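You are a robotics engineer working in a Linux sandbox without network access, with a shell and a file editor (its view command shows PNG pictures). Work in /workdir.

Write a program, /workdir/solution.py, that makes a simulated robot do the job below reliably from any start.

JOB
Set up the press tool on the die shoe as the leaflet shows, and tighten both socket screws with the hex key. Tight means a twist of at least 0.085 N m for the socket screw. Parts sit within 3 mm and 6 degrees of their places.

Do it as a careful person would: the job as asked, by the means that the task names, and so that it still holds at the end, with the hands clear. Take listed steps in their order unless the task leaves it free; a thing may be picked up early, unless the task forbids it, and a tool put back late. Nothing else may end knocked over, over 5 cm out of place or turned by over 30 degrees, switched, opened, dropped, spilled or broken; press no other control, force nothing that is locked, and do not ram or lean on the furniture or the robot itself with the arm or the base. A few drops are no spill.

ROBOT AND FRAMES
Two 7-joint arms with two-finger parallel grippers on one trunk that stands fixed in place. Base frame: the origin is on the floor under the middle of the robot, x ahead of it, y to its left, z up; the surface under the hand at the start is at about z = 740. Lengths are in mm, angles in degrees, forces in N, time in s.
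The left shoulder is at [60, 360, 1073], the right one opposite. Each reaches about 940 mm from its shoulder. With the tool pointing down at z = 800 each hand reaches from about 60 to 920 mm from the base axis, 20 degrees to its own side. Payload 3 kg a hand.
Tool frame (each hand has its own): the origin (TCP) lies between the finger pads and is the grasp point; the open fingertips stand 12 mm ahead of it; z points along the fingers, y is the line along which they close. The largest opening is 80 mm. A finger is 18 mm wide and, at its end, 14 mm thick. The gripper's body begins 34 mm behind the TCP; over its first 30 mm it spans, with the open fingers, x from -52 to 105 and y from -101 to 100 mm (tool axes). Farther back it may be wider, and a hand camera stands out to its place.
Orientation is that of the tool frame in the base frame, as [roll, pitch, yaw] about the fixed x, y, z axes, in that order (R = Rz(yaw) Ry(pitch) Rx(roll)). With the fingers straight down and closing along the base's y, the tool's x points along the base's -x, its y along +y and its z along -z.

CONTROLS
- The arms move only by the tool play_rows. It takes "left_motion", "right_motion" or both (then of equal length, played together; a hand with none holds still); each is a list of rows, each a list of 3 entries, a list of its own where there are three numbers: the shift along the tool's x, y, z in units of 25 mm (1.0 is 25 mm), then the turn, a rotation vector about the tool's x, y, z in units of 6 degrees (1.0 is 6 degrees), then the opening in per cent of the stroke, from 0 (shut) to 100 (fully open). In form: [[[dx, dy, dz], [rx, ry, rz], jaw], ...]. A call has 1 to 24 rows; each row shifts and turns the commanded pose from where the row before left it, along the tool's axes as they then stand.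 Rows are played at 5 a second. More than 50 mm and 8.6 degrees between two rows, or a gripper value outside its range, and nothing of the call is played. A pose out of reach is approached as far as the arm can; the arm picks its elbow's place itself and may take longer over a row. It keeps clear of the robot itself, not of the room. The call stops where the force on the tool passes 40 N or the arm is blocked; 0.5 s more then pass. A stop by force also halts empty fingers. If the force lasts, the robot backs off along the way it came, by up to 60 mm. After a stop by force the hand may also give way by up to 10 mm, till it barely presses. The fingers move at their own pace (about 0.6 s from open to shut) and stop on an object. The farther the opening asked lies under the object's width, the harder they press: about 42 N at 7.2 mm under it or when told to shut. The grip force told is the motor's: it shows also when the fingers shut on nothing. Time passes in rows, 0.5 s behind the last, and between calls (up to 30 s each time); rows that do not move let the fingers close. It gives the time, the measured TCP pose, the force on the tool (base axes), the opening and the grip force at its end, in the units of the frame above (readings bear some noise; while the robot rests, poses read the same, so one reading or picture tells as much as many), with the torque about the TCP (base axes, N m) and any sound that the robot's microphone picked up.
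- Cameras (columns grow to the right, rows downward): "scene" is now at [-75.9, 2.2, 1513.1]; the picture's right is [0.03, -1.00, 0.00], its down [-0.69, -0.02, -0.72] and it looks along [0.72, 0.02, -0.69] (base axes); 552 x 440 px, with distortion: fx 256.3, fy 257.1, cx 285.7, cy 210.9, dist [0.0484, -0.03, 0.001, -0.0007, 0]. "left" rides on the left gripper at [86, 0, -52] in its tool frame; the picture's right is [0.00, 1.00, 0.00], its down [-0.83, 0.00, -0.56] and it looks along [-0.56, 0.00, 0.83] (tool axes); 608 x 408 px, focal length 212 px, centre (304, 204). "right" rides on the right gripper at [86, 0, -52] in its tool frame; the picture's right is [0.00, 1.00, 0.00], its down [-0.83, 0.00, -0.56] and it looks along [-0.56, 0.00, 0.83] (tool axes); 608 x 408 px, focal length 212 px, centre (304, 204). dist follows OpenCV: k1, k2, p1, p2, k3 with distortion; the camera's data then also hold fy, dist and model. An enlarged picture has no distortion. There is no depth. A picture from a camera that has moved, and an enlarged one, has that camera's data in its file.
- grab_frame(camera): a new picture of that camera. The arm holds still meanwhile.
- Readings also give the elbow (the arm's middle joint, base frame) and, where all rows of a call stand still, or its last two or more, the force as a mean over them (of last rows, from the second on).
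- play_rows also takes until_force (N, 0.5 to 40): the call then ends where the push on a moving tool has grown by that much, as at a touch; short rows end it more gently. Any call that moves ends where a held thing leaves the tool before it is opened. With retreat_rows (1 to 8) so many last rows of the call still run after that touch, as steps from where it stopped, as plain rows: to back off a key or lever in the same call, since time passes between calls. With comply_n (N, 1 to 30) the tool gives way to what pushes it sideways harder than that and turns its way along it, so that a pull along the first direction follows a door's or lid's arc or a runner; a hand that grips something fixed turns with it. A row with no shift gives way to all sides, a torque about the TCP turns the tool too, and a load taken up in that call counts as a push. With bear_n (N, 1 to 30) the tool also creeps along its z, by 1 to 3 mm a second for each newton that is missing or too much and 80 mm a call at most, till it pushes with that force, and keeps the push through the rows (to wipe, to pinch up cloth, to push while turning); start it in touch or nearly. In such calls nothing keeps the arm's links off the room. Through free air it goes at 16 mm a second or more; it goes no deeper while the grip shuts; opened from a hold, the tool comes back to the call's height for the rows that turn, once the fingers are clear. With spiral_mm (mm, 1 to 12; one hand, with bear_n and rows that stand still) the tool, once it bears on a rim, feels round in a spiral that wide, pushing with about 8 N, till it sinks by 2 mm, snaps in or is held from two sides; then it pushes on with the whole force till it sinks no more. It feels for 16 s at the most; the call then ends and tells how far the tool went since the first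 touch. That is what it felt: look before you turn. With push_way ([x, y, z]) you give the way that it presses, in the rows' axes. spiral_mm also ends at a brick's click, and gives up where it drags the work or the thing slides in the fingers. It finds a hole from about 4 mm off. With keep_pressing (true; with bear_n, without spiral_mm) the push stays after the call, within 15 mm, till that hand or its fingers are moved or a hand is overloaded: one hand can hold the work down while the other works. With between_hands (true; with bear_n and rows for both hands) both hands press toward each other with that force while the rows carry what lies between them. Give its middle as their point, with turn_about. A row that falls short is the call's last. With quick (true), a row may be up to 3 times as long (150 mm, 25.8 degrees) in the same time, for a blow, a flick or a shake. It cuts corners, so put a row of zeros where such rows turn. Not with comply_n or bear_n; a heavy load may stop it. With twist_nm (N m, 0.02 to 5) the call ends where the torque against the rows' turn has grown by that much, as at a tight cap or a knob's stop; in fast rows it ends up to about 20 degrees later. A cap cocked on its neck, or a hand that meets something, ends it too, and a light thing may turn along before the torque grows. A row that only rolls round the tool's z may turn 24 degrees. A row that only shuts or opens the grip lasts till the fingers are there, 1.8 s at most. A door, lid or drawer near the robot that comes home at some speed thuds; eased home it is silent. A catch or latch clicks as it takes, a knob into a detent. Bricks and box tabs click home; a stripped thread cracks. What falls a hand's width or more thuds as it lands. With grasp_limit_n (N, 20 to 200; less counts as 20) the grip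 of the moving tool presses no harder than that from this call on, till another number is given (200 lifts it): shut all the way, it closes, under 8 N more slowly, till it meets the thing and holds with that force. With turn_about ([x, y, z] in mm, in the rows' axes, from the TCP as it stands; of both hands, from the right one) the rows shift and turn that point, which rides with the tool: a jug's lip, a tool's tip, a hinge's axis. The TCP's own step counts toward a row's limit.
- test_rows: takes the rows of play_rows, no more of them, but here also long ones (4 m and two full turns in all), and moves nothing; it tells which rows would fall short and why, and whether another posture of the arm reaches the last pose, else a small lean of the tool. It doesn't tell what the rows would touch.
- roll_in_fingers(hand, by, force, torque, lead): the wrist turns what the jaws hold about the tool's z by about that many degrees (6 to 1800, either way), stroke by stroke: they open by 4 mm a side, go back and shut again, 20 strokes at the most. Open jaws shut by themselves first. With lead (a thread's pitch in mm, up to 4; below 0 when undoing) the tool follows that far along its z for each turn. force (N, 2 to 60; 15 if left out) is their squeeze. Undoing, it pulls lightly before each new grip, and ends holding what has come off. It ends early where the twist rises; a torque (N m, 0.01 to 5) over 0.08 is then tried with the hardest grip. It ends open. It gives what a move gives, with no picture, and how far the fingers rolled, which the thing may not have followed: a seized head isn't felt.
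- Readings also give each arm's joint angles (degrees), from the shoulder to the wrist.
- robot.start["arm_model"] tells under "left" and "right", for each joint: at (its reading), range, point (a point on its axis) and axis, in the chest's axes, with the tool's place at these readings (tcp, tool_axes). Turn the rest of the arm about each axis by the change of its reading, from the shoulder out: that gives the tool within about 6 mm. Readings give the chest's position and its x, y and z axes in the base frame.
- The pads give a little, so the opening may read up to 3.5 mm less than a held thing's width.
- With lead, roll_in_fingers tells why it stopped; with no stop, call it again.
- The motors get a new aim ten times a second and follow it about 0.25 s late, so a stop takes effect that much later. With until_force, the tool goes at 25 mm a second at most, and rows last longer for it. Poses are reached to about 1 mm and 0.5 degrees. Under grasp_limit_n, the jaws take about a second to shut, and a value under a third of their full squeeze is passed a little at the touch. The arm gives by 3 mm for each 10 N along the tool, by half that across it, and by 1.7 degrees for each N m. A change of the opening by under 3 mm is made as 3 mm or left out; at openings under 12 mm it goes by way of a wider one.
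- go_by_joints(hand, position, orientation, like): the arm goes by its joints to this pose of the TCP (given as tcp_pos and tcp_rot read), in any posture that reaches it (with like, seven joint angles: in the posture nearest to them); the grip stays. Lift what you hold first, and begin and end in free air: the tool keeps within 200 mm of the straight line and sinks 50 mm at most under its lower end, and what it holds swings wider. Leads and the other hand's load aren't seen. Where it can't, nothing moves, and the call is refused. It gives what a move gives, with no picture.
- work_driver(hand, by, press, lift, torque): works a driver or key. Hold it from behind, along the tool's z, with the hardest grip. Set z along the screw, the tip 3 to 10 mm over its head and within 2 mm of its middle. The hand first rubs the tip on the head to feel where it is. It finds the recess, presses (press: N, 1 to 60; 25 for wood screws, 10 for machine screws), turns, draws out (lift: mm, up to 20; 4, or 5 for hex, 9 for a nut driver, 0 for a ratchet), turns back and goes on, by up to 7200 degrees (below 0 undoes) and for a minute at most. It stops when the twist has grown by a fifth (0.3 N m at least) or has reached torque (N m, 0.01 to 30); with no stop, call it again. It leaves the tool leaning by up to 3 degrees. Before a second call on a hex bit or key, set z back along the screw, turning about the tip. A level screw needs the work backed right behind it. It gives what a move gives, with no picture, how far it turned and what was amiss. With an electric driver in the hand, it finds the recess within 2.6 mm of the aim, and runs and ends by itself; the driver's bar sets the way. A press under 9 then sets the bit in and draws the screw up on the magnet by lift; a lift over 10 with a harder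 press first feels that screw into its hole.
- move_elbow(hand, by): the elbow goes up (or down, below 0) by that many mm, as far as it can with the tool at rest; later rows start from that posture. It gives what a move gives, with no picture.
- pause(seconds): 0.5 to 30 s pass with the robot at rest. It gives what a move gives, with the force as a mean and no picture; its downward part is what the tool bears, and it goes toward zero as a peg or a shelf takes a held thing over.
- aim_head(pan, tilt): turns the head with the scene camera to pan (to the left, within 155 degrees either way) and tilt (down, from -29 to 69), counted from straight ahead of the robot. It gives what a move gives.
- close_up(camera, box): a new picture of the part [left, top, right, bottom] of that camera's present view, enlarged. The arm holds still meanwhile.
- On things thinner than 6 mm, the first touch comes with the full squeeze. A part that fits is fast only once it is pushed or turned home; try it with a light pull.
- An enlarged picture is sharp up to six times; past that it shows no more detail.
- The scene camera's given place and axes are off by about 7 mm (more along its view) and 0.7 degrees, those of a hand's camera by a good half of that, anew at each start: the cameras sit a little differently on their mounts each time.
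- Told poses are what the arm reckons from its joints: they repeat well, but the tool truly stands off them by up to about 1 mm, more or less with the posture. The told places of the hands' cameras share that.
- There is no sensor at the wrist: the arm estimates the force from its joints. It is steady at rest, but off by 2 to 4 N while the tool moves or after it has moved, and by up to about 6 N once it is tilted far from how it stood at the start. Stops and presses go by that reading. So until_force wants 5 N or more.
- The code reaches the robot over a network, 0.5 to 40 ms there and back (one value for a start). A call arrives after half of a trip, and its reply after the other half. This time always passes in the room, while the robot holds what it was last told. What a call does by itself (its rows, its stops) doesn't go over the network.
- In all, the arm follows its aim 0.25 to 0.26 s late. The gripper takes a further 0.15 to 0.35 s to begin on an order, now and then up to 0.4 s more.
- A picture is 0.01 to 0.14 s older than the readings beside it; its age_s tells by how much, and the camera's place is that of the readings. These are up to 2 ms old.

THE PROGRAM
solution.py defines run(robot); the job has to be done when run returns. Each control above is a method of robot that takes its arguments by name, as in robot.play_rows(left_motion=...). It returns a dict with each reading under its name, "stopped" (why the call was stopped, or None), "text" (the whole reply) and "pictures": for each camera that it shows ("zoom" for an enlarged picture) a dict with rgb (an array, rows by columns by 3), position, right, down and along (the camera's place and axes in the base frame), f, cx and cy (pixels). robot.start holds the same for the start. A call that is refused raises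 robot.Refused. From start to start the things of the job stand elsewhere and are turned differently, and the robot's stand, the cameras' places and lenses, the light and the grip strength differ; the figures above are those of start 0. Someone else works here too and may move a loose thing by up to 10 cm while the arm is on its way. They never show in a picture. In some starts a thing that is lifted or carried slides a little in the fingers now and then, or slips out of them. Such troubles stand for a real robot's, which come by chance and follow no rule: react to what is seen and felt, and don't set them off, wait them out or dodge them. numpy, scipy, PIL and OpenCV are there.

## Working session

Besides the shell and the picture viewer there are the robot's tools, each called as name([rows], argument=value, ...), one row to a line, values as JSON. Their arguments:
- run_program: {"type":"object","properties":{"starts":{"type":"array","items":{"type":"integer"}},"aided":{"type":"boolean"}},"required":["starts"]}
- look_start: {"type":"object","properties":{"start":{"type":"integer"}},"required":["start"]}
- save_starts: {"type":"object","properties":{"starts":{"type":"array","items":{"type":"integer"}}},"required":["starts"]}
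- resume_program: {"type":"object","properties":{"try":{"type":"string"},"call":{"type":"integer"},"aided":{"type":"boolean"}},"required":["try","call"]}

Start 0 reads:
t: 0.0
left_tcp_pos: [660.0, 172.8, 1056.2]
left_tcp_rot: [180.0, 0.0, -179.9]
left_contact_force: [0.0, 0.0, 0.0]
left_ft_torque: [0.0, 0.0, 0.0]
left_gripper_width: 80.1
left_grip_force: 0.0
left_joint angles: [12.8, 14.6, 5.0, 101.6, -1.4, 63.8, 18.4]
left_elbow: [213.7, 318.2, 1358.1]
right_tcp_pos: [600.4, -267.9, 1037.7]
right_tcp_rot: [-180.0, 0.0, 180.0]
right_contact_force: [0.0, 0.0, 0.0]
right_ft_torque: [0.0, 0.0, 0.0]
right_gripper_width: 80.1
right_grip_force: 0.0
right_joint angles: [4.9, 2.0, 4.8, 121.2, -0.2, 56.8, 9.8]
right_elbow: [151.9, -344.8, 1386.1]
chest position: [0.1, 0.1, 1073.0]
chest axes: [[1.0, 0.0004, 0.0], [-0.0004, 1.0, 0.0], [0.0, 0.0, 1.0]]
head pan, tilt: [1.5, 43.8]
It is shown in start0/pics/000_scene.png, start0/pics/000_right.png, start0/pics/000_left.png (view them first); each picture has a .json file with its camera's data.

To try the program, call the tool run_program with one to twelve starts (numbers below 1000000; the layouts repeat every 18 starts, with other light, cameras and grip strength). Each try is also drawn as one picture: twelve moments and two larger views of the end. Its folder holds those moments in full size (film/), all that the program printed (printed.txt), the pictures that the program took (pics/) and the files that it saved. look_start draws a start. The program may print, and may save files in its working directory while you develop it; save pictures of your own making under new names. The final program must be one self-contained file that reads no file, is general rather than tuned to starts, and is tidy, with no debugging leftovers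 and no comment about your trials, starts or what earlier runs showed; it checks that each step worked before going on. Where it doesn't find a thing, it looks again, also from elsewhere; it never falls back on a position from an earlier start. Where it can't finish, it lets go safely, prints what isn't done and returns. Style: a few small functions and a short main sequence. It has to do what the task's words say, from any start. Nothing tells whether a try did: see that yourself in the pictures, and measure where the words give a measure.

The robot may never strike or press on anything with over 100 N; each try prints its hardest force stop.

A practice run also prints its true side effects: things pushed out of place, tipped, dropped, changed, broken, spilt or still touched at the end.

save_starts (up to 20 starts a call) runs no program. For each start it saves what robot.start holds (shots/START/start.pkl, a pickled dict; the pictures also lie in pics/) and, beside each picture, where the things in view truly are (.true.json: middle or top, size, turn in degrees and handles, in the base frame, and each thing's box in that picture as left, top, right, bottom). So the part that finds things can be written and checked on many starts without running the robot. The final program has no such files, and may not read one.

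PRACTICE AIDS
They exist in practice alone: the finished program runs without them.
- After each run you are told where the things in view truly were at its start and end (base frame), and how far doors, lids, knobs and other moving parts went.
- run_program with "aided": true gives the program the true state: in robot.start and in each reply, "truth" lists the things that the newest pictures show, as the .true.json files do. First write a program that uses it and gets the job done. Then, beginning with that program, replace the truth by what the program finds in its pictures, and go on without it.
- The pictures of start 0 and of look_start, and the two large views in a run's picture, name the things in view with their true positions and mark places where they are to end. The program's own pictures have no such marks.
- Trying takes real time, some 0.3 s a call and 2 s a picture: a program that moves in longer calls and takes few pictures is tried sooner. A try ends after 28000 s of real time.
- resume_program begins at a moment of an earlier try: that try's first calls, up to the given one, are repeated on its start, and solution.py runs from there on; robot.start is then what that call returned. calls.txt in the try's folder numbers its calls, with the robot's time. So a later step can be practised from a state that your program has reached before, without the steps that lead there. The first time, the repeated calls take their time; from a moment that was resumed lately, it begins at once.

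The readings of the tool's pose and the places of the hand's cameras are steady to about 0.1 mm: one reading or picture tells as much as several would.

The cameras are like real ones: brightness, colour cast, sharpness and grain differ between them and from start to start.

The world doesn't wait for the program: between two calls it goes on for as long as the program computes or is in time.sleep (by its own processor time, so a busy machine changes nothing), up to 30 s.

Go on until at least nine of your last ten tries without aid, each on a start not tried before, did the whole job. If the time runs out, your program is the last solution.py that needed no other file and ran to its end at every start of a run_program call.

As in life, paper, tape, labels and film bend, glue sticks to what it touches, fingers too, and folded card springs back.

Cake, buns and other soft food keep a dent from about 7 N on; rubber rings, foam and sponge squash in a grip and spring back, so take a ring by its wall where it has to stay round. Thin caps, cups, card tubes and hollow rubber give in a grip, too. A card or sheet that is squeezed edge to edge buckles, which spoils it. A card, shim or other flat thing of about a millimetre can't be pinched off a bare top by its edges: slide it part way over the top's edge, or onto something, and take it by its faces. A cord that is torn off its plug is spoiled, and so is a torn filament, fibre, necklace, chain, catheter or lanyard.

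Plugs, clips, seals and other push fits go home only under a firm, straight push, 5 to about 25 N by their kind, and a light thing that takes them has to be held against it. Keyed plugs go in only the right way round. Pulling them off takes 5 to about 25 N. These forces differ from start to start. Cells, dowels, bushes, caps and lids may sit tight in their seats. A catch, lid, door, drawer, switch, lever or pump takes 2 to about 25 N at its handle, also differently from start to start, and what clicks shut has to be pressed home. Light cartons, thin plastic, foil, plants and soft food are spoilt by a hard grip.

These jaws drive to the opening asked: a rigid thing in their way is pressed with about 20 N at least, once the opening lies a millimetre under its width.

```bash
cd /workdir; ls -laR . | head -50; cat start0/pics/*.json
```

```text
.:
total 16
drwxr-xr-x  4 agent agent 4096 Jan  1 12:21 .
drwxr-xr-x 22 root  root  4096 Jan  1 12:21 ..
drwxr-xr-x  2 agent agent 4096 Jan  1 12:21 pics
drwxr-xr-x  3 agent agent 4096 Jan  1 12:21 start0

./pics:
total 8
drwxr-xr-x 2 agent agent 4096 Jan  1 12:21 .
drwxr-xr-x 4 agent agent 4096 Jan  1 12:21 ..

./start0:
total 12
drwxr-xr-x 3 agent agent 4096 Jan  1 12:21 .
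drwxr-xr-x 4 agent agent 4096 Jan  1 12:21 ..
drwxr-xr-x 2 agent agent 4096 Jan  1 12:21 pics

./start0/pics:
total 1012
drwxr-xr-x 2 agent agent   4096 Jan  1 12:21 .
drwxr-xr-x 3 agent agent   4096 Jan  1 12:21 ..
-rw-r--r-- 1 agent agent    191 Jan  1  1970 000_left.json
-rw-r--r-- 1 agent agent 330899 Jan  1  1970 000_left.png
-rw-r--r-- 1 agent agent    194 Jan  1  1970 000_right.json
-rw-r--r-- 1 agent agent 332452 Jan  1  1970 000_right.png
-rw-r--r-- 1 agent agent    269 Jan  1  1970 000_scene.json
-rw-r--r-- 1 agent agent 345508 Jan  1  1970 000_scene.png
{"position": [572.9, 172.3, 1108.1], "right": [-0.0032, 1.0, 0.0008], "down": [0.8264, 0.0022, 0.563], "along": [0.563, 0.0025, -0.8264], "f": 212.1, "cx": 304.0, "cy": 204.0, "age_s": 0.046}{"position": [513.7, -268.1, 1089.6], "right": [-0.0001, 1.0, 0.0018], "down": [0.8266, -0.001, 0.5628], "along": [0.5628, 0.0015, -0.8266], "f": 212.1, "cx": 304.0, "cy": 204.0, "age_s": 0.022}{"position": [-75.9, 2.2, 1513.1], "right": [0.0261, -0.9997, 0.0], "down": [-0.6919, -0.018, -0.7218], "along": [0.7216, 0.0188, -0.6921], "f": 256.3, "cx": 285.7, "cy": 210.9, "fy": 257.1, "dist": [0.0484, -0.03, 0.001, -0.0007, 0], "model": "radial", "age_s": 0.035}
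```

View /workdir/start0/pics/000_scene.png

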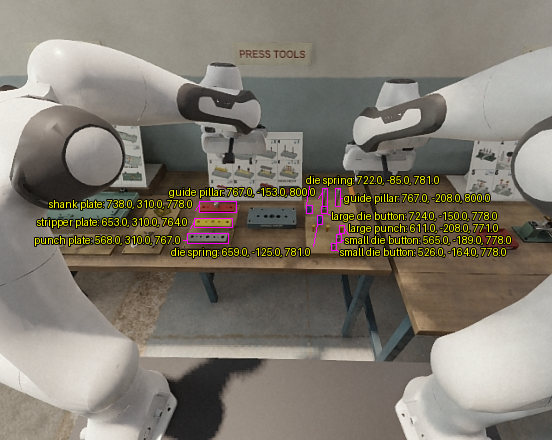

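View /workdir/start0/pics/000_right.png

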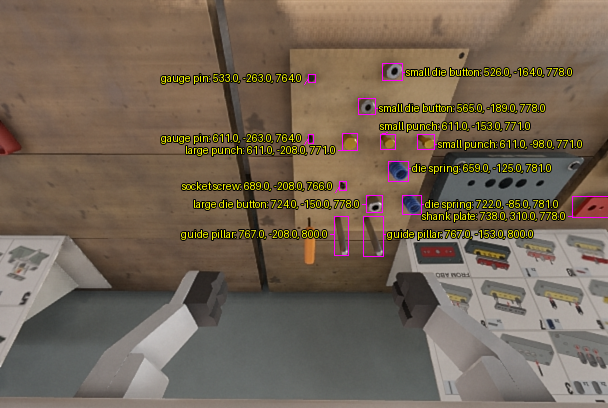

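View /workdir/start0/pics/000_left.png

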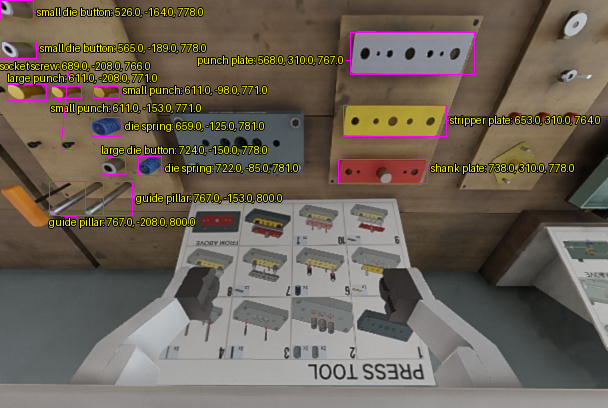

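save_starts(starts=[0,1,2,3,4,5,6,7,8,9,10,11,12,13,14,15,16,17])

```text
shots/0: start.pkl, pics/000_scene.true.json, pics/000_right.true.json, pics/000_left.true.json
shots/1: start.pkl, pics/000_scene.true.json, pics/000_right.true.json, pics/000_left.true.json
shots/2: start.pkl, pics/000_scene.true.json, pics/000_right.true.json, pics/000_left.true.json
shots/3: start.pkl, pics/000_scene.true.json, pics/000_right.true.json, pics/000_left.true.json
shots/4: start.pkl, pics/000_scene.true.json, pics/000_right.true.json, pics/000_left.true.json
shots/5: start.pkl, pics/000_scene.true.json, pics/000_right.true.json, pics/000_left.true.json
shots/6: start.pkl, pics/000_scene.true.json, pics/000_right.true.json, pics/000_left.true.json
shots/7: start.pkl, pics/000_scene.true.json, pics/000_right.true.json, pics/000_left.true.json
shots/8: start.pkl, pics/000_scene.true.json, pics/000_right.true.json, pics/000_left.true.json
shots/9: start.pkl, pics/000_scene.true.json, pics/000_right.true.json, pics/000_left.true.json
shots/10: start.pkl, pics/000_scene.true.json, pics/000_right.true.json, pics/000_left.true.json
shots/11: start.pkl, pics/000_scene.true.json, pics/000_right.true.json, pics/000_left.true.json
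shots/12: start.pkl, pics/000_scene.true.json, pics/000_right.true.json, pics/000_left.true.json
shots/13: start.pkl, pics/000_scene.true.json, pics/000_right.true.json, pics/000_left.true.json
shots/14: start.pkl, pics/000_scene.true.json, pics/000_right.true.json, pics/000_left.true.json
shots/15: start.pkl, pics/000_scene.true.json, pics/000_right.true.json, pics/000_left.true.json
shots/16: start.pkl, pics/000_scene.true.json, pics/000_right.true.json, pics/000_left.true.json
shots/17: start.pkl, pics/000_scene.true.json, pics/000_right.true.json, pics/000_left.true.json
```

```bash
cd /workdir; nproc; free -g; python3 -c "import cv2, scipy, numpy, sys; print(cv2.__version__, scipy.__version__, numpy.__version__, sys.version)"; pip list 2>/dev/null | head -50
```

```text
2
               total        used        free      shared  buff/cache   available
Mem:               3           0           3           0           0           3
Swap:              0           0           0
4.12.0 1.16.1 2.3.5 3.13.15 (main, Aug  5 2026, 12:25:43) [GCC 15.3.0]
```

```bash
cd /workdir; python3 - <<'E'
import pickle, json
s=pickle.load(open('shots/0/start.pkl','rb'))
for k,v in s.items():
    if k=='pictures':
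        for c,p in v.items(): print(c,{a:(b.shape if hasattr(b,'shape') and len(b.shape)==3 else b) for a,b in p.items()})
    else: print(k,':',v)
for c in ['scene','left','right']:
    print(c)
    j=json.load(open(f'shots/0/pics/000_{c}.true.json'))
    if isinstance(j,list):
        for x in j: print(x)
    else:
        for k,v in j.items():
            if isinstance(v,list):
                for x in v: print(k,x)
            else: print(k,v)
E
```

```text
stopped : None
text : t: 0.0
left_tcp_pos: [660.0, 172.8, 1056.2]
left_tcp_rot: [180.0, 0.0, -179.9]
left_contact_force: [0.0, 0.0, 0.0]
left_ft_torque: [0.0, 0.0, 0.0]
left_gripper_width: 80.1
left_grip_force: 0.0
left_joint angles: [12.8, 14.6, 5.0, 101.6, -1.4, 63.8, 18.4]
left_elbow: [213.7, 318.2, 1358.1]
right_tcp_pos: [600.4, -267.9, 1037.7]
right_tcp_rot: [-180.0, 0.0, 180.0]
right_contact_force: [0.0, 0.0, 0.0]
right_ft_torque: [0.0, 0.0, 0.0]
right_gripper_width: 80.1
right_grip_force: 0.0
right_joint angles: [4.9, 2.0, 4.8, 121.2, -0.2, 56.8, 9.8]
right_elbow: [151.9, -344.8, 1386.1]
chest position: [0.1, 0.1, 1073.0]
chest axes: [[1.0, 0.0004, 0.0], [-0.0004, 1.0, 0.0], [0.0, 0.0, 1.0]]
head pan, tilt: [1.5, 43.8]
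t : 0.0
left_tcp_pos : [660.0, 172.8, 1056.2]
left_tcp_rot : [180.0, 0.0, -179.9]
left_contact_force : [0.0, 0.0, 0.0]
left_ft_torque : [0.0, 0.0, 0.0]
left_gripper_width : 80.1
left_grip_force : 0.0
left_joint angles : [12.8, 14.6, 5.0, 101.6, -1.4, 63.8, 18.4]
left_elbow : [213.7, 318.2, 1358.1]
right_tcp_pos : [600.4, -267.9, 1037.7]
right_tcp_rot : [-180.0, 0.0, 180.0]
right_contact_force : [0.0, 0.0, 0.0]
right_ft_torque : [0.0, 0.0, 0.0]
right_gripper_width : 80.1
right_grip_force : 0.0
right_joint angles : [4.9, 2.0, 4.8, 121.2, -0.2, 56.8, 9.8]
right_elbow : [151.9, -344.8, 1386.1]
chest position : [0.1, 0.1, 1073.0]
chest axes : [[1.0, 0.0004, 0.0], [-0.0004, 1.0, 0.0], [0.0, 0.0, 1.0]]
head pan, tilt : [1.5, 43.8]
scene {'position': array([ -75.9,    2.2, 1513.1]), 'right': array([ 0.0261, -0.9997,  0.    ]), 'down': array([-0.6919, -0.018 , -0.7218]), 'along': array([ 0.7216,  0.0188, -0.6921]), 'f': 256.3, 'cx': 285.7, 'cy': 210.9, 'fy': 257.1, 'dist': array([ 0.0484, -0.03  ,  0.001 , -0.0007,  0.    ]), 'model': 'radial', 'age_s': 0.035, 'rgb': (440, 552, 3)}
right {'position': array([ 513.7, -268.1, 1089.6]), 'right': array([-1.0e-04,  1.0e+00,  1.8e-03]), 'down': array([ 0.8266, -0.001 ,  0.5628]), 'along': array([ 0.5628,  0.0015, -0.8266]), 'f': 212.1, 'cx': 304.0, 'cy': 204.0, 'age_s': 0.022, 'rgb': (408, 608, 3)}
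left {'position': array([ 572.9,  172.3, 1108.1]), 'right': array([-3.2e-03,  1.0e+00,  8.0e-04]), 'down': array([0.8264, 0.0022, 0.563 ]), 'along': array([ 0.563 ,  0.0025, -0.8264]), 'f': 212.1, 'cx': 304.0, 'cy': 204.0, 'age_s': 0.046, 'rgb': (408, 608, 3)}
arm_model : {'left': {'at': [12.82, 14.62, 4.98, 101.57, -1.39, 63.82, 18.36], 'range': [[-164.0, 164.0], [-99.0, 99.0], [-164.0, 164.0], [6.0, 174.0], [-164.0, 164.0], [-33.0, 179.0], [-209.0, 119.0]], 'point': [[60.0, 360.0, 0.0], [60.0, 360.0, 0.0], [137.7, 342.3, 305.8], [213.7, 317.7, 285.0], [576.2, 200.2, 190.0], [576.2, 200.2, 190.0], [659.9, 172.6, 83.1]], 'axis': [[0.0, 0.0, -1.0], [0.222, 0.9751, 0.0], [-0.246, 0.056, -0.9676], [0.303, 0.9528, -0.0219], [-0.8526, 0.2812, 0.4404], [0.3132, 0.9497, -0.0001], [-0.0009, 0.0004, 1.0]], 'slides': [False, False, False, False, False, False, False], 'tcp': [660.0, 172.6, -16.9], 'tool_axes': [[-1.0, -0.0019, -0.0009], [-0.0019, 1.0, -0.0004], [0.0009, -0.0004, -1.0]]}, 'right': {'at': [4.87, 2.0, 4.81, 121.2, -0.17, 56.76, 9.84], 'range': [[-164.0, 164.0], [-99.0, 99.0], [-164.0, 164.0], [6.0, 174.0], [-164.0, 164.0], [-33.0, 179.0], [-209.0, 119.0]], 'point': [[60.0, -360.0, 0.0], [60.0, -360.0, 0.0], [71.0, -359.1, 315.8], [152.3, -345.2, 312.9], [513.5, -283.2, 171.8], [513.5, -283.2, 171.8], [600.3, -268.2, 64.8]], 'axis': [[0.0, 0.0, 1.0], [-0.0849, 0.9964, 0.0], [0.0347, 0.003, 0.9994], [-0.1681, 0.9858, 0.0029], [0.8247, 0.1422, -0.5474], [-0.1697, 0.9855, 0.0005], [0.0007, 0.0006, -1.0]], 'slides': [False, False, False, False, False, False, False], 'tcp': [600.4, -268.1, -35.2], 'tool_axes': [[-1.0, 0.0012, -0.0007], [0.0012, 1.0, 0.0006], [0.0007, 0.0006, -1.0]]}}
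scene
time_s 0.0
things {'name': 'large die button', 'centre': [724.0, -150.0, 778.0], 'size': [22.0, 22.0, 24.0], 'yaw': 85.0, 'tilt': 0, 'foot_top_z': [766.0, 790.0], 'box': [321, 206, 327, 213]}
things {'name': 'large punch', 'centre': [611.0, -208.0, 771.0], 'size': [18.0, 18.0, 52.0], 'yaw': -90.0, 'tilt': 0, 'foot_top_z': [745.0, 797.0], 'box': [339, 225, 344, 233]}
things {'name': 'small die button', 'centre': [526.0, -164.0, 778.0], 'size': [17.0, 17.0, 24.0], 'yaw': -114.0, 'tilt': 0, 'foot_top_z': [766.0, 790.0], 'box': [331, 243, 336, 250]}
things {'name': 'small punch', 'centre': [611.0, -98.0, 771.0], 'size': [13.0, 13.0, 52.0], 'yaw': -90.0, 'tilt': 0, 'foot_top_z': [745.0, 797.0]}
things {'name': 'small die button', 'centre': [565.0, -189.0, 778.0], 'size': [17.0, 17.0, 24.0], 'yaw': -142.0, 'tilt': 0, 'foot_top_z': [766.0, 790.0], 'box': [336, 234, 341, 242]}
things {'name': 'small punch', 'centre': [611.0, -153.0, 771.0], 'size': [13.0, 13.0, 52.0], 'yaw': -90.0, 'tilt': 0, 'foot_top_z': [745.0, 797.0]}
things {'name': 'guide pillar', 'centre': [767.0, -153.0, 800.0], 'size': [12.0, 12.0, 110.0], 'yaw': -90.0, 'tilt': 0, 'foot_top_z': [745.0, 855.0], 'box': [322, 188, 327, 206]}
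things {'name': 'gauge pin', 'centre': [533.0, -263.0, 764.0], 'size': [8.0, 8.0, 38.0], 'yaw': -90.0, 'tilt': 0, 'foot_top_z': [745.0, 783.0]}
things {'name': 'die spring', 'centre': [722.0, -85.0, 781.0], 'size': [22.0, 22.0, 30.0], 'yaw': -91.0, 'tilt': 0, 'foot_top_z': [766.0, 796.0], 'box': [306, 205, 312, 213]}
things {'name': 'guide pillar', 'centre': [767.0, -208.0, 800.0], 'size': [12.0, 12.0, 110.0], 'yaw': -90.0, 'tilt': 0, 'foot_top_z': [745.0, 855.0], 'box': [335, 188, 340, 206]}
things {'name': 'gauge pin', 'centre': [611.0, -263.0, 764.0], 'size': [8.0, 8.0, 38.0], 'yaw': -90.0, 'tilt': 0, 'foot_top_z': [745.0, 783.0]}
things {'name': 'die spring', 'centre': [659.0, -125.0, 781.0], 'size': [22.0, 22.0, 30.0], 'yaw': -60.0, 'tilt': 0, 'foot_top_z': [766.0, 796.0], 'box': [317, 215, 322, 224]}
things {'name': 'stripper plate', 'centre': [653.0, 310.0, 764.0], 'size': [148.0, 44.0, 5.0], 'yaw': -90.0, 'tilt': 0, 'foot_top_z': [762.0, 767.0], 'box': [194, 218, 232, 227]}
things {'name': 'punch plate', 'centre': [568.0, 310.0, 767.0], 'size': [148.0, 44.0, 10.0], 'yaw': -90.0, 'tilt': 0, 'foot_top_z': [762.0, 772.0], 'box': [187, 233, 228, 243]}
things {'name': 'shank plate', 'centre': [738.0, 310.0, 778.0], 'size': [148.0, 44.0, 32.0], 'yaw': -90.0, 'tilt': 0, 'foot_top_z': [762.0, 794.0], 'box': [199, 201, 236, 212]}
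things {'name': 'socket screw', 'centre': [689.0, -208.0, 766.0], 'size': [10.0, 10.0, 30.0], 'yaw': -90.0, 'tilt': 0, 'foot_top_z': [751.0, 781.0]}
left
time_s 0.0
things {'name': 'large die button', 'centre': [724.0, -150.0, 778.0], 'size': [22.0, 22.0, 24.0], 'yaw': 85.0, 'tilt': 0, 'foot_top_z': [766.0, 790.0], 'box': [101, 157, 125, 174]}
things {'name': 'large punch', 'centre': [611.0, -208.0, 771.0], 'size': [18.0, 18.0, 52.0], 'yaw': -90.0, 'tilt': 0, 'foot_top_z': [745.0, 797.0], 'box': [7, 84, 46, 100]}
things {'name': 'small die button', 'centre': [526.0, -164.0, 778.0], 'size': [17.0, 17.0, 24.0], 'yaw': -114.0, 'tilt': 0, 'foot_top_z': [766.0, 790.0], 'box': [0, 0, 33, 19]}
things {'name': 'small punch', 'centre': [611.0, -98.0, 771.0], 'size': [13.0, 13.0, 52.0], 'yaw': -90.0, 'tilt': 0, 'foot_top_z': [745.0, 797.0], 'box': [93, 86, 119, 98]}
things {'name': 'small die button', 'centre': [565.0, -189.0, 778.0], 'size': [17.0, 17.0, 24.0], 'yaw': -142.0, 'tilt': 0, 'foot_top_z': [766.0, 790.0], 'box': [1, 41, 36, 58]}
things {'name': 'small punch', 'centre': [611.0, -153.0, 771.0], 'size': [13.0, 13.0, 52.0], 'yaw': -90.0, 'tilt': 0, 'foot_top_z': [745.0, 797.0], 'box': [51, 86, 81, 98]}
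things {'name': 'guide pillar', 'centre': [767.0, -153.0, 800.0], 'size': [12.0, 12.0, 110.0], 'yaw': -90.0, 'tilt': 0, 'foot_top_z': [745.0, 855.0], 'box': [85, 181, 132, 215]}
things {'name': 'gauge pin', 'centre': [533.0, -263.0, 764.0], 'size': [8.0, 8.0, 38.0], 'yaw': -90.0, 'tilt': 0, 'foot_top_z': [745.0, 783.0]}
things {'name': 'die spring', 'centre': [722.0, -85.0, 781.0], 'size': [22.0, 22.0, 30.0], 'yaw': -91.0, 'tilt': 0, 'foot_top_z': [766.0, 796.0], 'box': [138, 156, 161, 175]}
things {'name': 'guide pillar', 'centre': [767.0, -208.0, 800.0], 'size': [12.0, 12.0, 110.0], 'yaw': -90.0, 'tilt': 0, 'foot_top_z': [745.0, 855.0], 'box': [49, 181, 103, 215]}
things {'name': 'gauge pin', 'centre': [611.0, -263.0, 764.0], 'size': [8.0, 8.0, 38.0], 'yaw': -90.0, 'tilt': 0, 'foot_top_z': [745.0, 783.0]}
things {'name': 'die spring', 'centre': [659.0, -125.0, 781.0], 'size': [22.0, 22.0, 30.0], 'yaw': -60.0, 'tilt': 0, 'foot_top_z': [766.0, 796.0], 'box': [91, 117, 121, 136]}
things {'name': 'stripper plate', 'centre': [653.0, 310.0, 764.0], 'size': [148.0, 44.0, 5.0], 'yaw': -90.0, 'tilt': 0, 'foot_top_z': [762.0, 767.0], 'box': [343, 105, 446, 136]}
things {'name': 'punch plate', 'centre': [568.0, 310.0, 767.0], 'size': [148.0, 44.0, 10.0], 'yaw': -90.0, 'tilt': 0, 'foot_top_z': [762.0, 772.0], 'box': [350, 32, 474, 74]}
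things {'name': 'shank plate', 'centre': [738.0, 310.0, 778.0], 'size': [148.0, 44.0, 32.0], 'yaw': -90.0, 'tilt': 0, 'foot_top_z': [762.0, 794.0], 'box': [338, 159, 427, 183]}
things {'name': 'socket screw', 'centre': [689.0, -208.0, 766.0], 'size': [10.0, 10.0, 30.0], 'yaw': -90.0, 'tilt': 0, 'foot_top_z': [751.0, 781.0], 'box': [61, 141, 75, 149]}
right
time_s 0.0
things {'name': 'large die button', 'centre': [724.0, -150.0, 778.0], 'size': [22.0, 22.0, 24.0], 'yaw': 85.0, 'tilt': 0, 'foot_top_z': [766.0, 790.0], 'box': [366, 195, 382, 212]}
things {'name': 'large punch', 'centre': [611.0, -208.0, 771.0], 'size': [18.0, 18.0, 52.0], 'yaw': -90.0, 'tilt': 0, 'foot_top_z': [745.0, 797.0], 'box': [342, 133, 357, 150]}
things {'name': 'small die button', 'centre': [526.0, -164.0, 778.0], 'size': [17.0, 17.0, 24.0], 'yaw': -114.0, 'tilt': 0, 'foot_top_z': [766.0, 790.0], 'box': [382, 63, 402, 80]}
things {'name': 'small punch', 'centre': [611.0, -98.0, 771.0], 'size': [13.0, 13.0, 52.0], 'yaw': -90.0, 'tilt': 0, 'foot_top_z': [745.0, 797.0], 'box': [417, 134, 434, 149]}
things {'name': 'small die button', 'centre': [565.0, -189.0, 778.0], 'size': [17.0, 17.0, 24.0], 'yaw': -142.0, 'tilt': 0, 'foot_top_z': [766.0, 790.0], 'box': [358, 98, 375, 114]}
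things {'name': 'small punch', 'centre': [611.0, -153.0, 771.0], 'size': [13.0, 13.0, 52.0], 'yaw': -90.0, 'tilt': 0, 'foot_top_z': [745.0, 797.0], 'box': [380, 134, 395, 149]}
things {'name': 'guide pillar', 'centre': [767.0, -153.0, 800.0], 'size': [12.0, 12.0, 110.0], 'yaw': -90.0, 'tilt': 0, 'foot_top_z': [745.0, 855.0], 'box': [363, 216, 383, 256]}
things {'name': 'gauge pin', 'centre': [533.0, -263.0, 764.0], 'size': [8.0, 8.0, 38.0], 'yaw': -90.0, 'tilt': 0, 'foot_top_z': [745.0, 783.0], 'box': [308, 74, 315, 82]}
things {'name': 'die spring', 'centre': [722.0, -85.0, 781.0], 'size': [22.0, 22.0, 30.0], 'yaw': -91.0, 'tilt': 0, 'foot_top_z': [766.0, 796.0], 'box': [402, 195, 421, 214]}
things {'name': 'guide pillar', 'centre': [767.0, -208.0, 800.0], 'size': [12.0, 12.0, 110.0], 'yaw': -90.0, 'tilt': 0, 'foot_top_z': [745.0, 855.0], 'box': [334, 216, 348, 255]}
things {'name': 'gauge pin', 'centre': [611.0, -263.0, 764.0], 'size': [8.0, 8.0, 38.0], 'yaw': -90.0, 'tilt': 0, 'foot_top_z': [745.0, 783.0], 'box': [308, 134, 313, 143]}
things {'name': 'die spring', 'centre': [659.0, -125.0, 781.0], 'size': [22.0, 22.0, 30.0], 'yaw': -60.0, 'tilt': 0, 'foot_top_z': [766.0, 796.0], 'box': [388, 161, 408, 181]}
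things {'name': 'stripper plate', 'centre': [653.0, 310.0, 764.0], 'size': [148.0, 44.0, 5.0], 'yaw': -90.0, 'tilt': 0, 'foot_top_z': [762.0, 767.0]}
things {'name': 'punch plate', 'centre': [568.0, 310.0, 767.0], 'size': [148.0, 44.0, 10.0], 'yaw': -90.0, 'tilt': 0, 'foot_top_z': [762.0, 772.0]}
things {'name': 'shank plate', 'centre': [738.0, 310.0, 778.0], 'size': [148.0, 44.0, 32.0], 'yaw': -90.0, 'tilt': 0, 'foot_top_z': [762.0, 794.0], 'box': [572, 196, 608, 217]}
things {'name': 'socket screw', 'centre': [689.0, -208.0, 766.0], 'size': [10.0, 10.0, 30.0], 'yaw': -90.0, 'tilt': 0, 'foot_top_z': [751.0, 781.0], 'box': [339, 181, 346, 190]}
```

```bash
cd /workdir; python3 - <<'E'
import cv2, numpy as np
ims=[cv2.imread(f'shots/{i}/pics/000_scene.png') for i in range(18)]
print([i.shape for i in ims])
for k in range(2):
    rows=[np.hstack([cv2.resize(ims[k*9+r*3+c],(552,440)) for c in range(3)]) for r in range(3)]
    cv2.imwrite(f'pics/scenes{k}.png',np.vstack(rows))
E
```

```text
[(440, 552, 3), (440, 552, 3), (440, 552, 3), (440, 552, 3), (440, 552, 3), (440, 552, 3), (440, 552, 3), (440, 552, 3), (440, 552, 3), (440, 552, 3), (440, 552, 3), (440, 552, 3), (440, 552, 3), (440, 552, 3), (440, 552, 3), (440, 552, 3), (440, 552, 3), (440, 552, 3)]
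```

View /workdir/pics/scenes0.png

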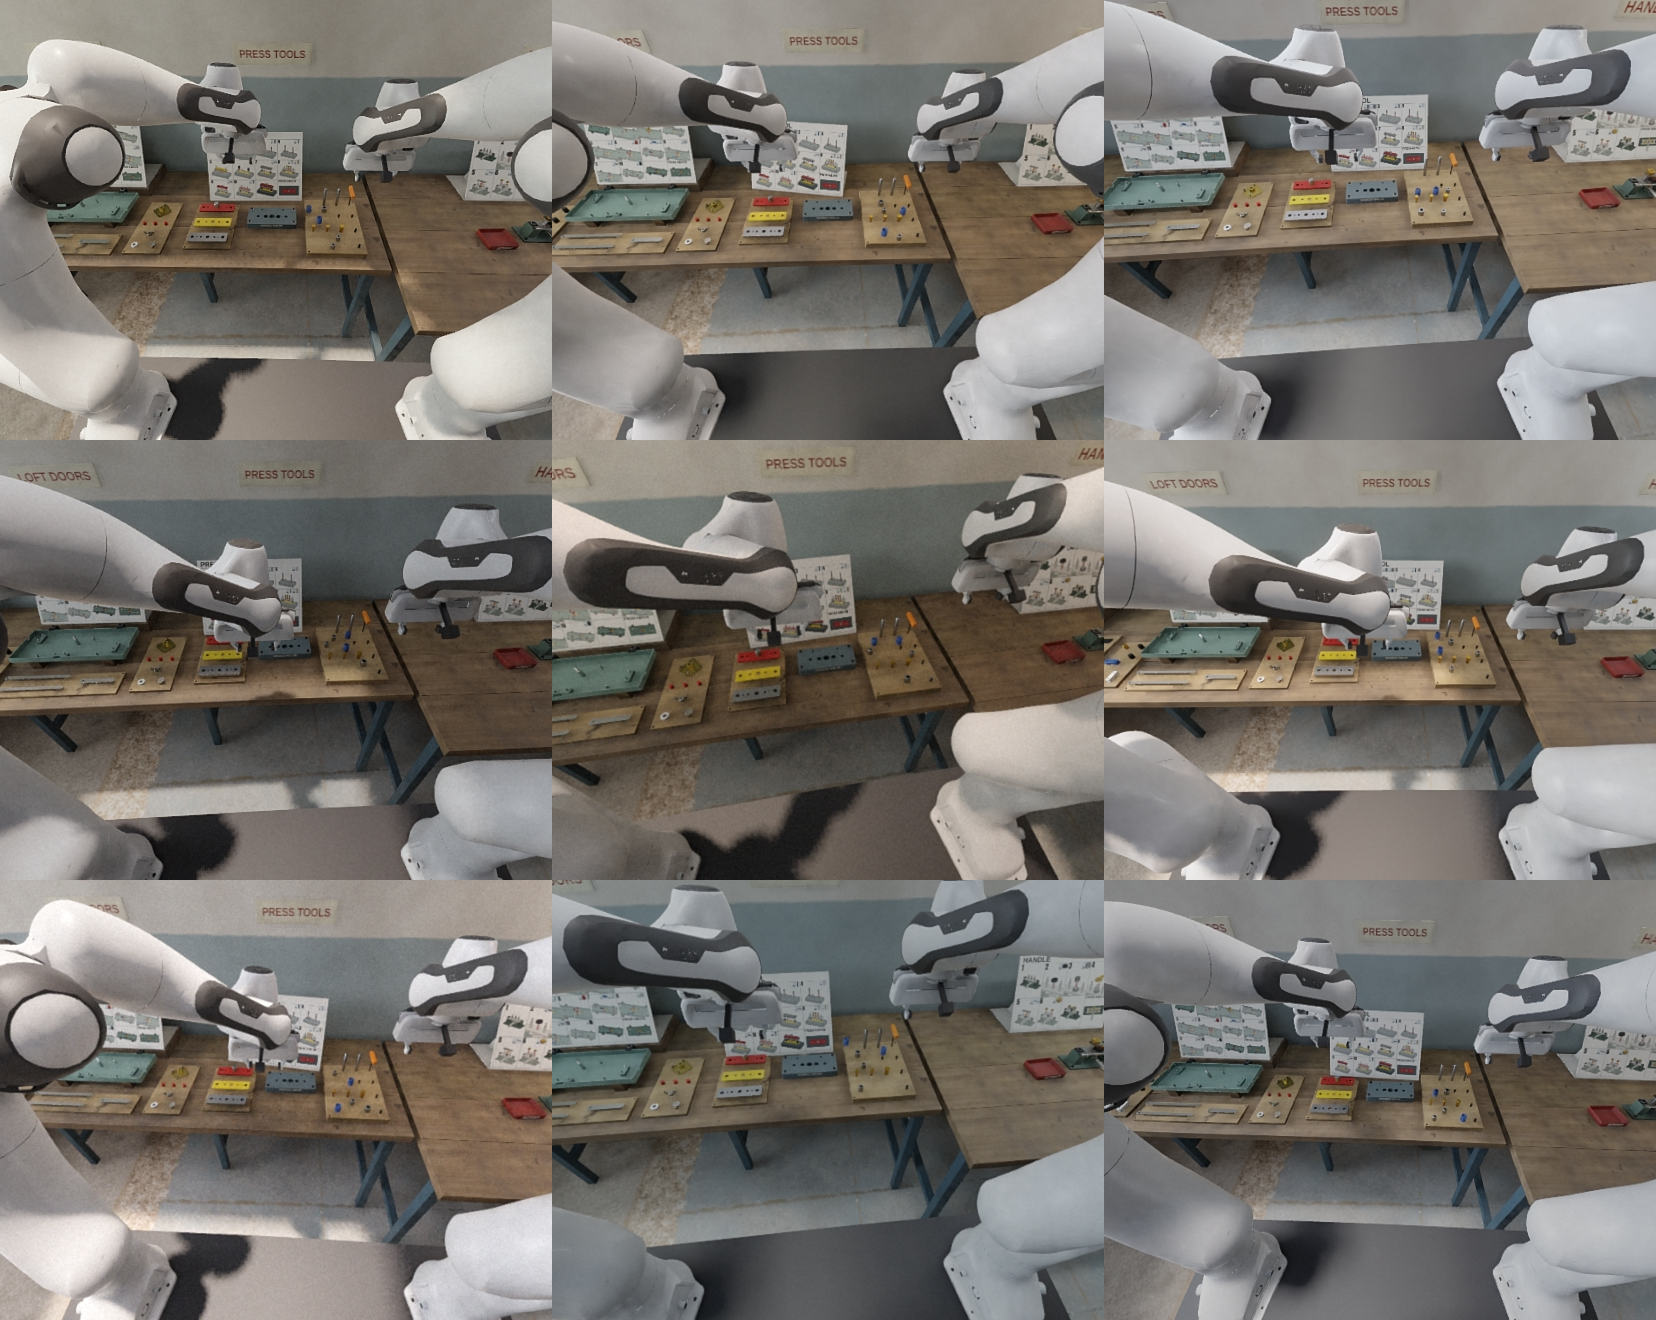

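```bash
cd /workdir; python3 - <<'E'
import pickle, json
for i in range(18):
    s=pickle.load(open(f'shots/{i}/start.pkl','rb'))
    th={}
    for c in ['scene','left','right']:
        for x in json.load(open(f'shots/{i}/pics/000_{c}.true.json'))['things']:
            th[(x['name'],tuple(x['centre']))]=x
    print(i, 'L',s['left_tcp_pos'],'R',s['right_tcp_pos'], 'chest',s['chest position'], s['chest axes'][0], s['head pan, tilt'])
    print('   ', '; '.join(f"{''.join(w[:2] for w in k[0].split())} {k[1][0]:.0f},{k[1][1]:.0f},{k[1][2]:.0f}"+(f" y{v['yaw']:.0f}" if 'plate' in k[0] else '') for k,v in sorted(th.items())))
E
```

```text
0 L [660.0, 172.8, 1056.2] R [600.4, -267.9, 1037.7] chest [0.1, 0.1, 1073.0] [1.0, 0.0004, 0.0] [1.5, 43.8]
    disp 659,-125,781; disp 722,-85,781; gapi 533,-263,764; gapi 611,-263,764; gupi 767,-208,800; gupi 767,-153,800; ladibu 724,-150,778; lapu 611,-208,771; pupl 568,310,767 y-90; shpl 738,310,778 y-90; smdibu 526,-164,778; smdibu 565,-189,778; smpu 611,-153,771; smpu 611,-98,771; sosc 689,-208,766; stpl 653,310,764 y-90
1 L [580.2, 198.5, 1049.6] R [608.0, -340.8, 1020.7] chest [-0.1, 0.1, 1073.0] [1.0, 0.0004, 0.0] [-1.8, 44.8]
    disp 543,-190,781; disp 651,-282,781; gapi 533,-313,764; gapi 611,-313,764; gupi 767,-258,800; gupi 767,-203,800; ladibu 703,-201,778; lapu 611,-258,771; pupl 568,260,767 y-90; shpl 738,260,778 y-90; smdibu 520,-241,778; smdibu 659,-207,778; smpu 611,-203,771; smpu 611,-148,771; sosc 689,-258,766; stpl 653,260,764 y-90
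2 L [512.8, 93.9, 1090.9] R [496.9, -362.6, 1086.0] chest [0.2, -0.1, 1073.0] [1.0, 0.0004, 0.0] [-3.2, 46.9]
    disp 697,-157,781; disp 702,-229,781; gapi 583,-313,764; gapi 661,-313,764; gupi 817,-258,800; gupi 817,-203,800; ladibu 597,-157,778; lapu 661,-258,771; pupl 618,260,767 y-90; shpl 788,260,778 y-90; smdibu 589,-236,778; smdibu 702,-276,778; smpu 661,-203,771; smpu 661,-148,771; sosc 739,-258,766; stpl 703,260,764 y-90
3 L [481.9, 56.6, 1005.3] R [457.4, -364.4, 1071.0] chest [0.0, 0.0, 1073.1] [1.0, 0.0004, 0.0] [-2.3, 43.8]
    disp 706,-268,781; disp 778,-290,781; gapi 583,-363,764; gapi 661,-363,764; gupi 817,-308,800; gupi 817,-253,800; ladibu 622,-315,778; lapu 661,-308,771; pupl 618,210,767 y-90; shpl 788,210,778 y-90; smdibu 728,-195,778; smdibu 767,-230,778; smpu 661,-253,771; smpu 661,-198,771; sosc 739,-308,766; stpl 703,210,764 y-90
4 L [408.3, 43.8, 1075.1] R [472.6, -500.8, 1065.3] chest [0.2, 0.0, 1073.0] [1.0, 0.0, 0.0] [-8.7, 46.4]
    disp 621,-361,781; disp 630,-267,781; gapi 433,-413,764; gapi 511,-413,764; gupi 667,-358,800; gupi 667,-303,800; ladibu 443,-333,778; lapu 511,-358,771; pupl 468,160,767 y-90; shpl 638,160,778 y-90; smdibu 550,-386,778; smdibu 584,-241,778; smpu 511,-303,771; smpu 511,-248,771; sosc 589,-358,766; stpl 553,160,764 y-90
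5 L [407.2, 56.3, 1056.4] R [475.5, -424.0, 1026.1] chest [-0.1, -0.2, 1073.0] [1.0, 0.0, 0.0] [-0.4, 44.9]
    disp 663,-207,781; disp 755,-209,781; gapi 533,-363,764; gapi 611,-363,764; gupi 767,-308,800; gupi 767,-253,800; ladibu 716,-261,778; lapu 611,-308,771; pupl 568,210,767 y-90; shpl 738,210,778 y-90; smdibu 565,-236,778; smdibu 646,-355,778; smpu 611,-253,771; smpu 611,-198,771; sosc 689,-308,766; stpl 653,210,764 y-90
6 L [565.6, 96.7, 989.3] R [571.6, -363.0, 1058.2] chest [-0.0, -0.0, 1072.9] [1.0, 0.0004, 0.0] [3.6, 44.7]
    disp 587,-157,781; disp 731,-222,781; gapi 583,-313,764; gapi 661,-313,764; gupi 817,-258,800; gupi 817,-203,800; ladibu 589,-265,778; lapu 661,-258,771; pupl 618,260,767 y-90; shpl 788,260,778 y-90; smdibu 620,-214,778; smdibu 782,-163,778; smpu 661,-203,771; smpu 661,-148,771; sosc 739,-258,766; stpl 703,260,764 y-90
7 L [493.3, 160.8, 1091.4] R [557.3, -300.1, 1083.5] chest [0.0, -0.0, 1073.2] [1.0, 0.0, 0.0] [-5.6, 47.7]
    disp 775,-269,781; disp 845,-131,781; gapi 583,-313,764; gapi 661,-313,764; gupi 817,-258,800; gupi 817,-203,800; ladibu 768,-167,778; lapu 661,-258,771; pupl 618,260,767 y-90; shpl 788,260,778 y-90; smdibu 587,-152,778; smdibu 699,-180,778; smpu 661,-203,771; smpu 661,-148,771; sosc 739,-258,766; stpl 703,260,764 y-90
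8 L [570.1, 196.3, 1079.3] R [533.6, -329.8, 1062.4] chest [-0.1, -0.1, 1073.1] [1.0, 0.0, 0.0] [2.4, 44.7]
    disp 536,-267,781; disp 668,-173,781; gapi 533,-313,764; gapi 611,-313,764; gupi 767,-258,800; gupi 767,-203,800; ladibu 679,-223,778; lapu 611,-258,771; pupl 568,260,767 y-90; shpl 738,260,778 y-90; smdibu 532,-156,778; smdibu 570,-200,778; smpu 611,-203,771; smpu 611,-148,771; sosc 689,-258,766; stpl 653,260,764 y-90
9 L [407.5, 45.1, 1051.0] R [450.7, -480.4, 987.9] chest [0.1, -0.0, 1072.9] [1.0, 0.0004, 0.0] [-9.8, 46.4]
    disp 499,-367,781; disp 657,-298,781; gapi 483,-413,764; gapi 561,-413,764; gupi 717,-358,800; gupi 717,-303,800; ladibu 469,-263,778; lapu 561,-358,771; pupl 518,160,767 y-90; shpl 688,160,778 y-90; smdibu 515,-280,778; smdibu 658,-258,778; smpu 561,-303,771; smpu 561,-248,771; sosc 639,-358,766; stpl 603,160,764 y-90
10 L [408.0, 47.7, 1091.5] R [530.9, -413.7, 1082.8] chest [0.1, 0.0, 1073.1] [1.0, 0.0004, 0.0] [-3.4, 47.0]
    disp 519,-259,781; disp 675,-287,781; gapi 483,-413,764; gapi 561,-413,764; gupi 717,-358,800; gupi 717,-303,800; ladibu 524,-400,778; lapu 561,-358,771; pupl 518,160,767 y-90; shpl 688,160,778 y-90; smdibu 506,-319,778; smdibu 712,-248,778; smpu 561,-303,771; smpu 561,-248,771; sosc 639,-358,766; stpl 603,160,764 y-90
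11 L [623.5, 128.7, 1077.6] R [492.4, -369.3, 988.4] chest [0.0, -0.1, 1073.1] [1.0, 0.0004, 0.0] [3.5, 44.6]
    disp 716,-198,781; disp 775,-174,781; gapi 583,-313,764; gapi 661,-313,764; gupi 817,-258,800; gupi 817,-203,800; ladibu 605,-239,778; lapu 661,-258,771; pupl 618,260,767 y-90; shpl 788,260,778 y-90; smdibu 589,-177,778; smdibu 631,-151,778; smpu 661,-203,771; smpu 661,-148,771; sosc 739,-258,766; stpl 703,260,764 y-90
12 L [660.0, 155.0, 1004.8] R [620.8, -278.2, 1026.8] chest [0.2, -0.0, 1073.1] [1.0, 0.0004, 0.0] [12.1, 49.4]
    disp 650,-160,781; disp 711,-119,781; gapi 533,-263,764; gapi 611,-263,764; gupi 767,-208,800; gupi 767,-153,800; ladibu 652,-233,778; lapu 611,-208,771; pupl 568,310,767 y-90; shpl 738,310,778 y-90; smdibu 571,-110,778; smdibu 651,-120,778; smpu 611,-153,771; smpu 611,-98,771; sosc 689,-208,766; stpl 653,310,764 y-90
13 L [669.0, 144.9, 1091.1] R [574.6, -306.9, 1049.6] chest [-0.1, -0.0, 1073.0] [1.0, 0.0004, 0.0] [-1.5, 43.6]
    disp 573,-198,781; disp 743,-154,781; gapi 533,-313,764; gapi 611,-313,764; gupi 767,-258,800; gupi 767,-203,800; ladibu 650,-184,778; lapu 611,-258,771; pupl 568,260,767 y-90; shpl 738,260,778 y-90; smdibu 532,-188,778; smdibu 699,-160,778; smpu 611,-203,771; smpu 611,-148,771; sosc 689,-258,766; stpl 653,260,764 y-90
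14 L [576.4, 185.7, 1079.5] R [449.4, -274.2, 995.8] chest [0.1, 0.1, 1072.9] [1.0, 0.0, 0.0] [-4.5, 46.9]
    disp 576,-307,781; disp 731,-273,781; gapi 533,-313,764; gapi 611,-313,764; gupi 767,-258,800; gupi 767,-203,800; ladibu 698,-184,778; lapu 611,-258,771; pupl 568,260,767 y-90; shpl 738,260,778 y-90; smdibu 578,-181,778; smdibu 642,-315,778; smpu 611,-203,771; smpu 611,-148,771; sosc 689,-258,766; stpl 653,260,764 y-90
15 L [562.7, 16.5, 1058.1] R [499.4, -455.1, 995.6] chest [0.1, -0.1, 1073.1] [1.0, 0.0004, 0.0] [-7.3, 46.3]
    disp 505,-250,781; disp 510,-374,781; gapi 483,-413,764; gapi 561,-413,764; gupi 717,-358,800; gupi 717,-303,800; ladibu 649,-261,778; lapu 561,-358,771; pupl 518,160,767 y-90; shpl 688,160,778 y-90; smdibu 518,-295,778; smdibu 706,-255,778; smpu 561,-303,771; smpu 561,-248,771; sosc 639,-358,766; stpl 603,160,764 y-90
16 L [560.4, 118.7, 1006.3] R [512.7, -384.3, 1054.0] chest [-0.0, -0.0, 1073.0] [1.0, 0.0, 0.0] [-4.3, 45.9]
    disp 551,-250,781; disp 700,-193,781; gapi 533,-313,764; gapi 611,-313,764; gupi 767,-258,800; gupi 767,-203,800; ladibu 574,-180,778; lapu 611,-258,771; pupl 570,260,767 y-89; shpl 738,260,778 y-90; smdibu 576,-298,778; smdibu 649,-213,778; smpu 611,-203,771; smpu 611,-148,771; sosc 689,-258,766; stpl 653,260,764 y-90
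17 L [647.4, 191.5, 1032.2] R [504.5, -321.4, 1090.3] chest [0.1, 0.2, 1072.9] [1.0, 0.0004, 0.0] [4.4, 43.4]
    disp 616,-111,781; disp 792,-93,781; gapi 583,-263,764; gupi 817,-208,800; gupi 817,-153,800; ladibu 605,-158,778; lapu 661,-208,771; pupl 618,310,767 y-90; shpl 788,310,778 y-90; smdibu 699,-193,778; smdibu 763,-179,778; smpu 661,-153,771; smpu 661,-98,771; sosc 739,-263,766; sosc 739,-208,766; stpl 703,310,764 y-90
```

```bash
cd /workdir; mkdir -p dev; cat > dev/base.py <<'E'
import numpy as np, cv2, pickle
from scipy.spatial.transform import Rotation as Rot

def rot(rpy): return Rot.from_euler('xyz', rpy, degrees=True).as_matrix()
def down(yaw=0., tilt=0.):
    return Rot.from_euler('z', yaw, degrees=True).as_matrix() @ Rot.from_euler('y', -tilt, degrees=True).as_matrix() @ np.diag([-1., 1, -1])

class Arm:
    def __init__(s, robot, side):
        s.robot, s.side = robot, side
        s.last = robot.start
        s.jaw = min(100., s.last[side+'_gripper_width']/0.8)
    @property
    def p(s): return np.array(s.last[s.side+'_tcp_pos'], float)
    @property
    def R(s): return rot(s.last[s.side+'_tcp_rot'])
    @property
    def F(s): return np.array(s.last[s.side+'_contact_force'], float)
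    @property
    def w(s): return s.last[s.side+'_gripper_width']
    def play(s, rows, **kw):
        s.last = s.robot.play_rows(**{s.side+'_motion': rows}, **kw)
        return s.last
    def rows(s, p, R, step=40., n=None, p0=None, R0=None):
        p0 = s.p if p0 is None else p0
        R0 = s.R if R0 is None else R0
        rv = Rot.from_matrix(R0.T @ R).as_rotvec()
        d = np.array(p, float) - p0
        n = n or int(max(1, np.ceil(np.linalg.norm(d)/step), np.ceil(np.degrees(np.linalg.norm(rv))/8)))
        out = []
        for i in range(n):
            Ri = R0 @ Rot.from_rotvec(rv*i/n).as_matrix()
            out.append([(Ri.T @ d/n/25).tolist(), (np.degrees(rv)/n/6).tolist(), float(s.jaw)])
        return out
    def go(s, p, R=None, step=40., jaw=None, **kw):
        if jaw is not None: s.jaw = jaw/0.8
        rows = s.rows(p, s.R if R is None else R, step)
        for i in range(0, len(rows), 24):
            r = s.play(rows[i:i+24], **kw)
            if r['stopped']: break
        return r
    def grip(s, mm, **kw):
        s.jaw = mm/0.8
        return s.play([[[0,0,0],[0,0,0],float(s.jaw)]], **kw)
    def pic(s):
        return s.robot.grab_frame(camera=s.side)['pictures'][s.side]
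    def zoom(s, box):
        return s.robot.close_up(camera=s.side, box=[int(b) for b in box])['pictures']['zoom']
    def show(s, tag=''):
        print(tag, s.side, 't', s.last['t'], 'p', s.p, 'r', s.last[s.side+'_tcp_rot'], 'F', s.F, 'T', s.last[s.side+'_ft_torque'], 'w', s.w, s.last[s.side+'_grip_force'], s.last['stopped'])

def proj(c, P):
    d = np.atleast_2d(P) - c['position']
    z = d @ c['along']
    return np.stack([c['cx'] + c['f']*(d @ c['right'])/z, c['cy'] + c['f']*(d @ c['down'])/z], -1)
def back(c, uv, z):
    uv = np.atleast_2d(uv).astype(float)
    d = np.array(c['along']) + np.outer((uv[:,0]-c['cx'])/c['f'], c['right']) + np.outer((uv[:,1]-c['cy'])/c['f'], c['down'])
    return c['position'] + d*((z-c['position'][2])/d[:,2])[:,None]
E
cat dev/base.py > solution.py; cat >> solution.py <<'E'

def run(robot):
    L, R = Arm(robot,'left'), Arm(robot,'right')
    r = L.go([600, 380, 1050], down()); print(r['text']); print({k:(v if k!='pictures' else list(v)) for k,v in r.items() if k!='text'})
    z = robot.close_up(camera='scene', box=[200,125,310,205]); print(z['text']); print({k:(v.shape if k=='rgb' else v) for k,v in z['pictures']['zoom'].items()})
    L.go([720, 100, 960], down(0, 20)); L.show()
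    c = L.pic()
    for box in ([140,100,468,320],[150,200,310,310],[290,200,450,310],[150,110,310,220],[290,110,450,220]):
        z = L.zoom(box); print(z['rgb'].shape, z['f'], z['cx'], z['cy'], z['position'], z['along'], c['along'])
    L.go([700, 100, 880], down(0, 0)); L.show()
    c = L.pic()
    L.zoom([150,50,450,250])
    L.go([700, 310, 920], down(0, 0)); L.show()
    c = L.pic()
    L.zoom([150,0,450,250])
    R.go([700, -180, 960], down(0, 0)); R.show()
    R.pic()
    R.zoom([150,0,450,200])
    R.zoom([150,130,450,330])
E
```

```text
(no output)
```

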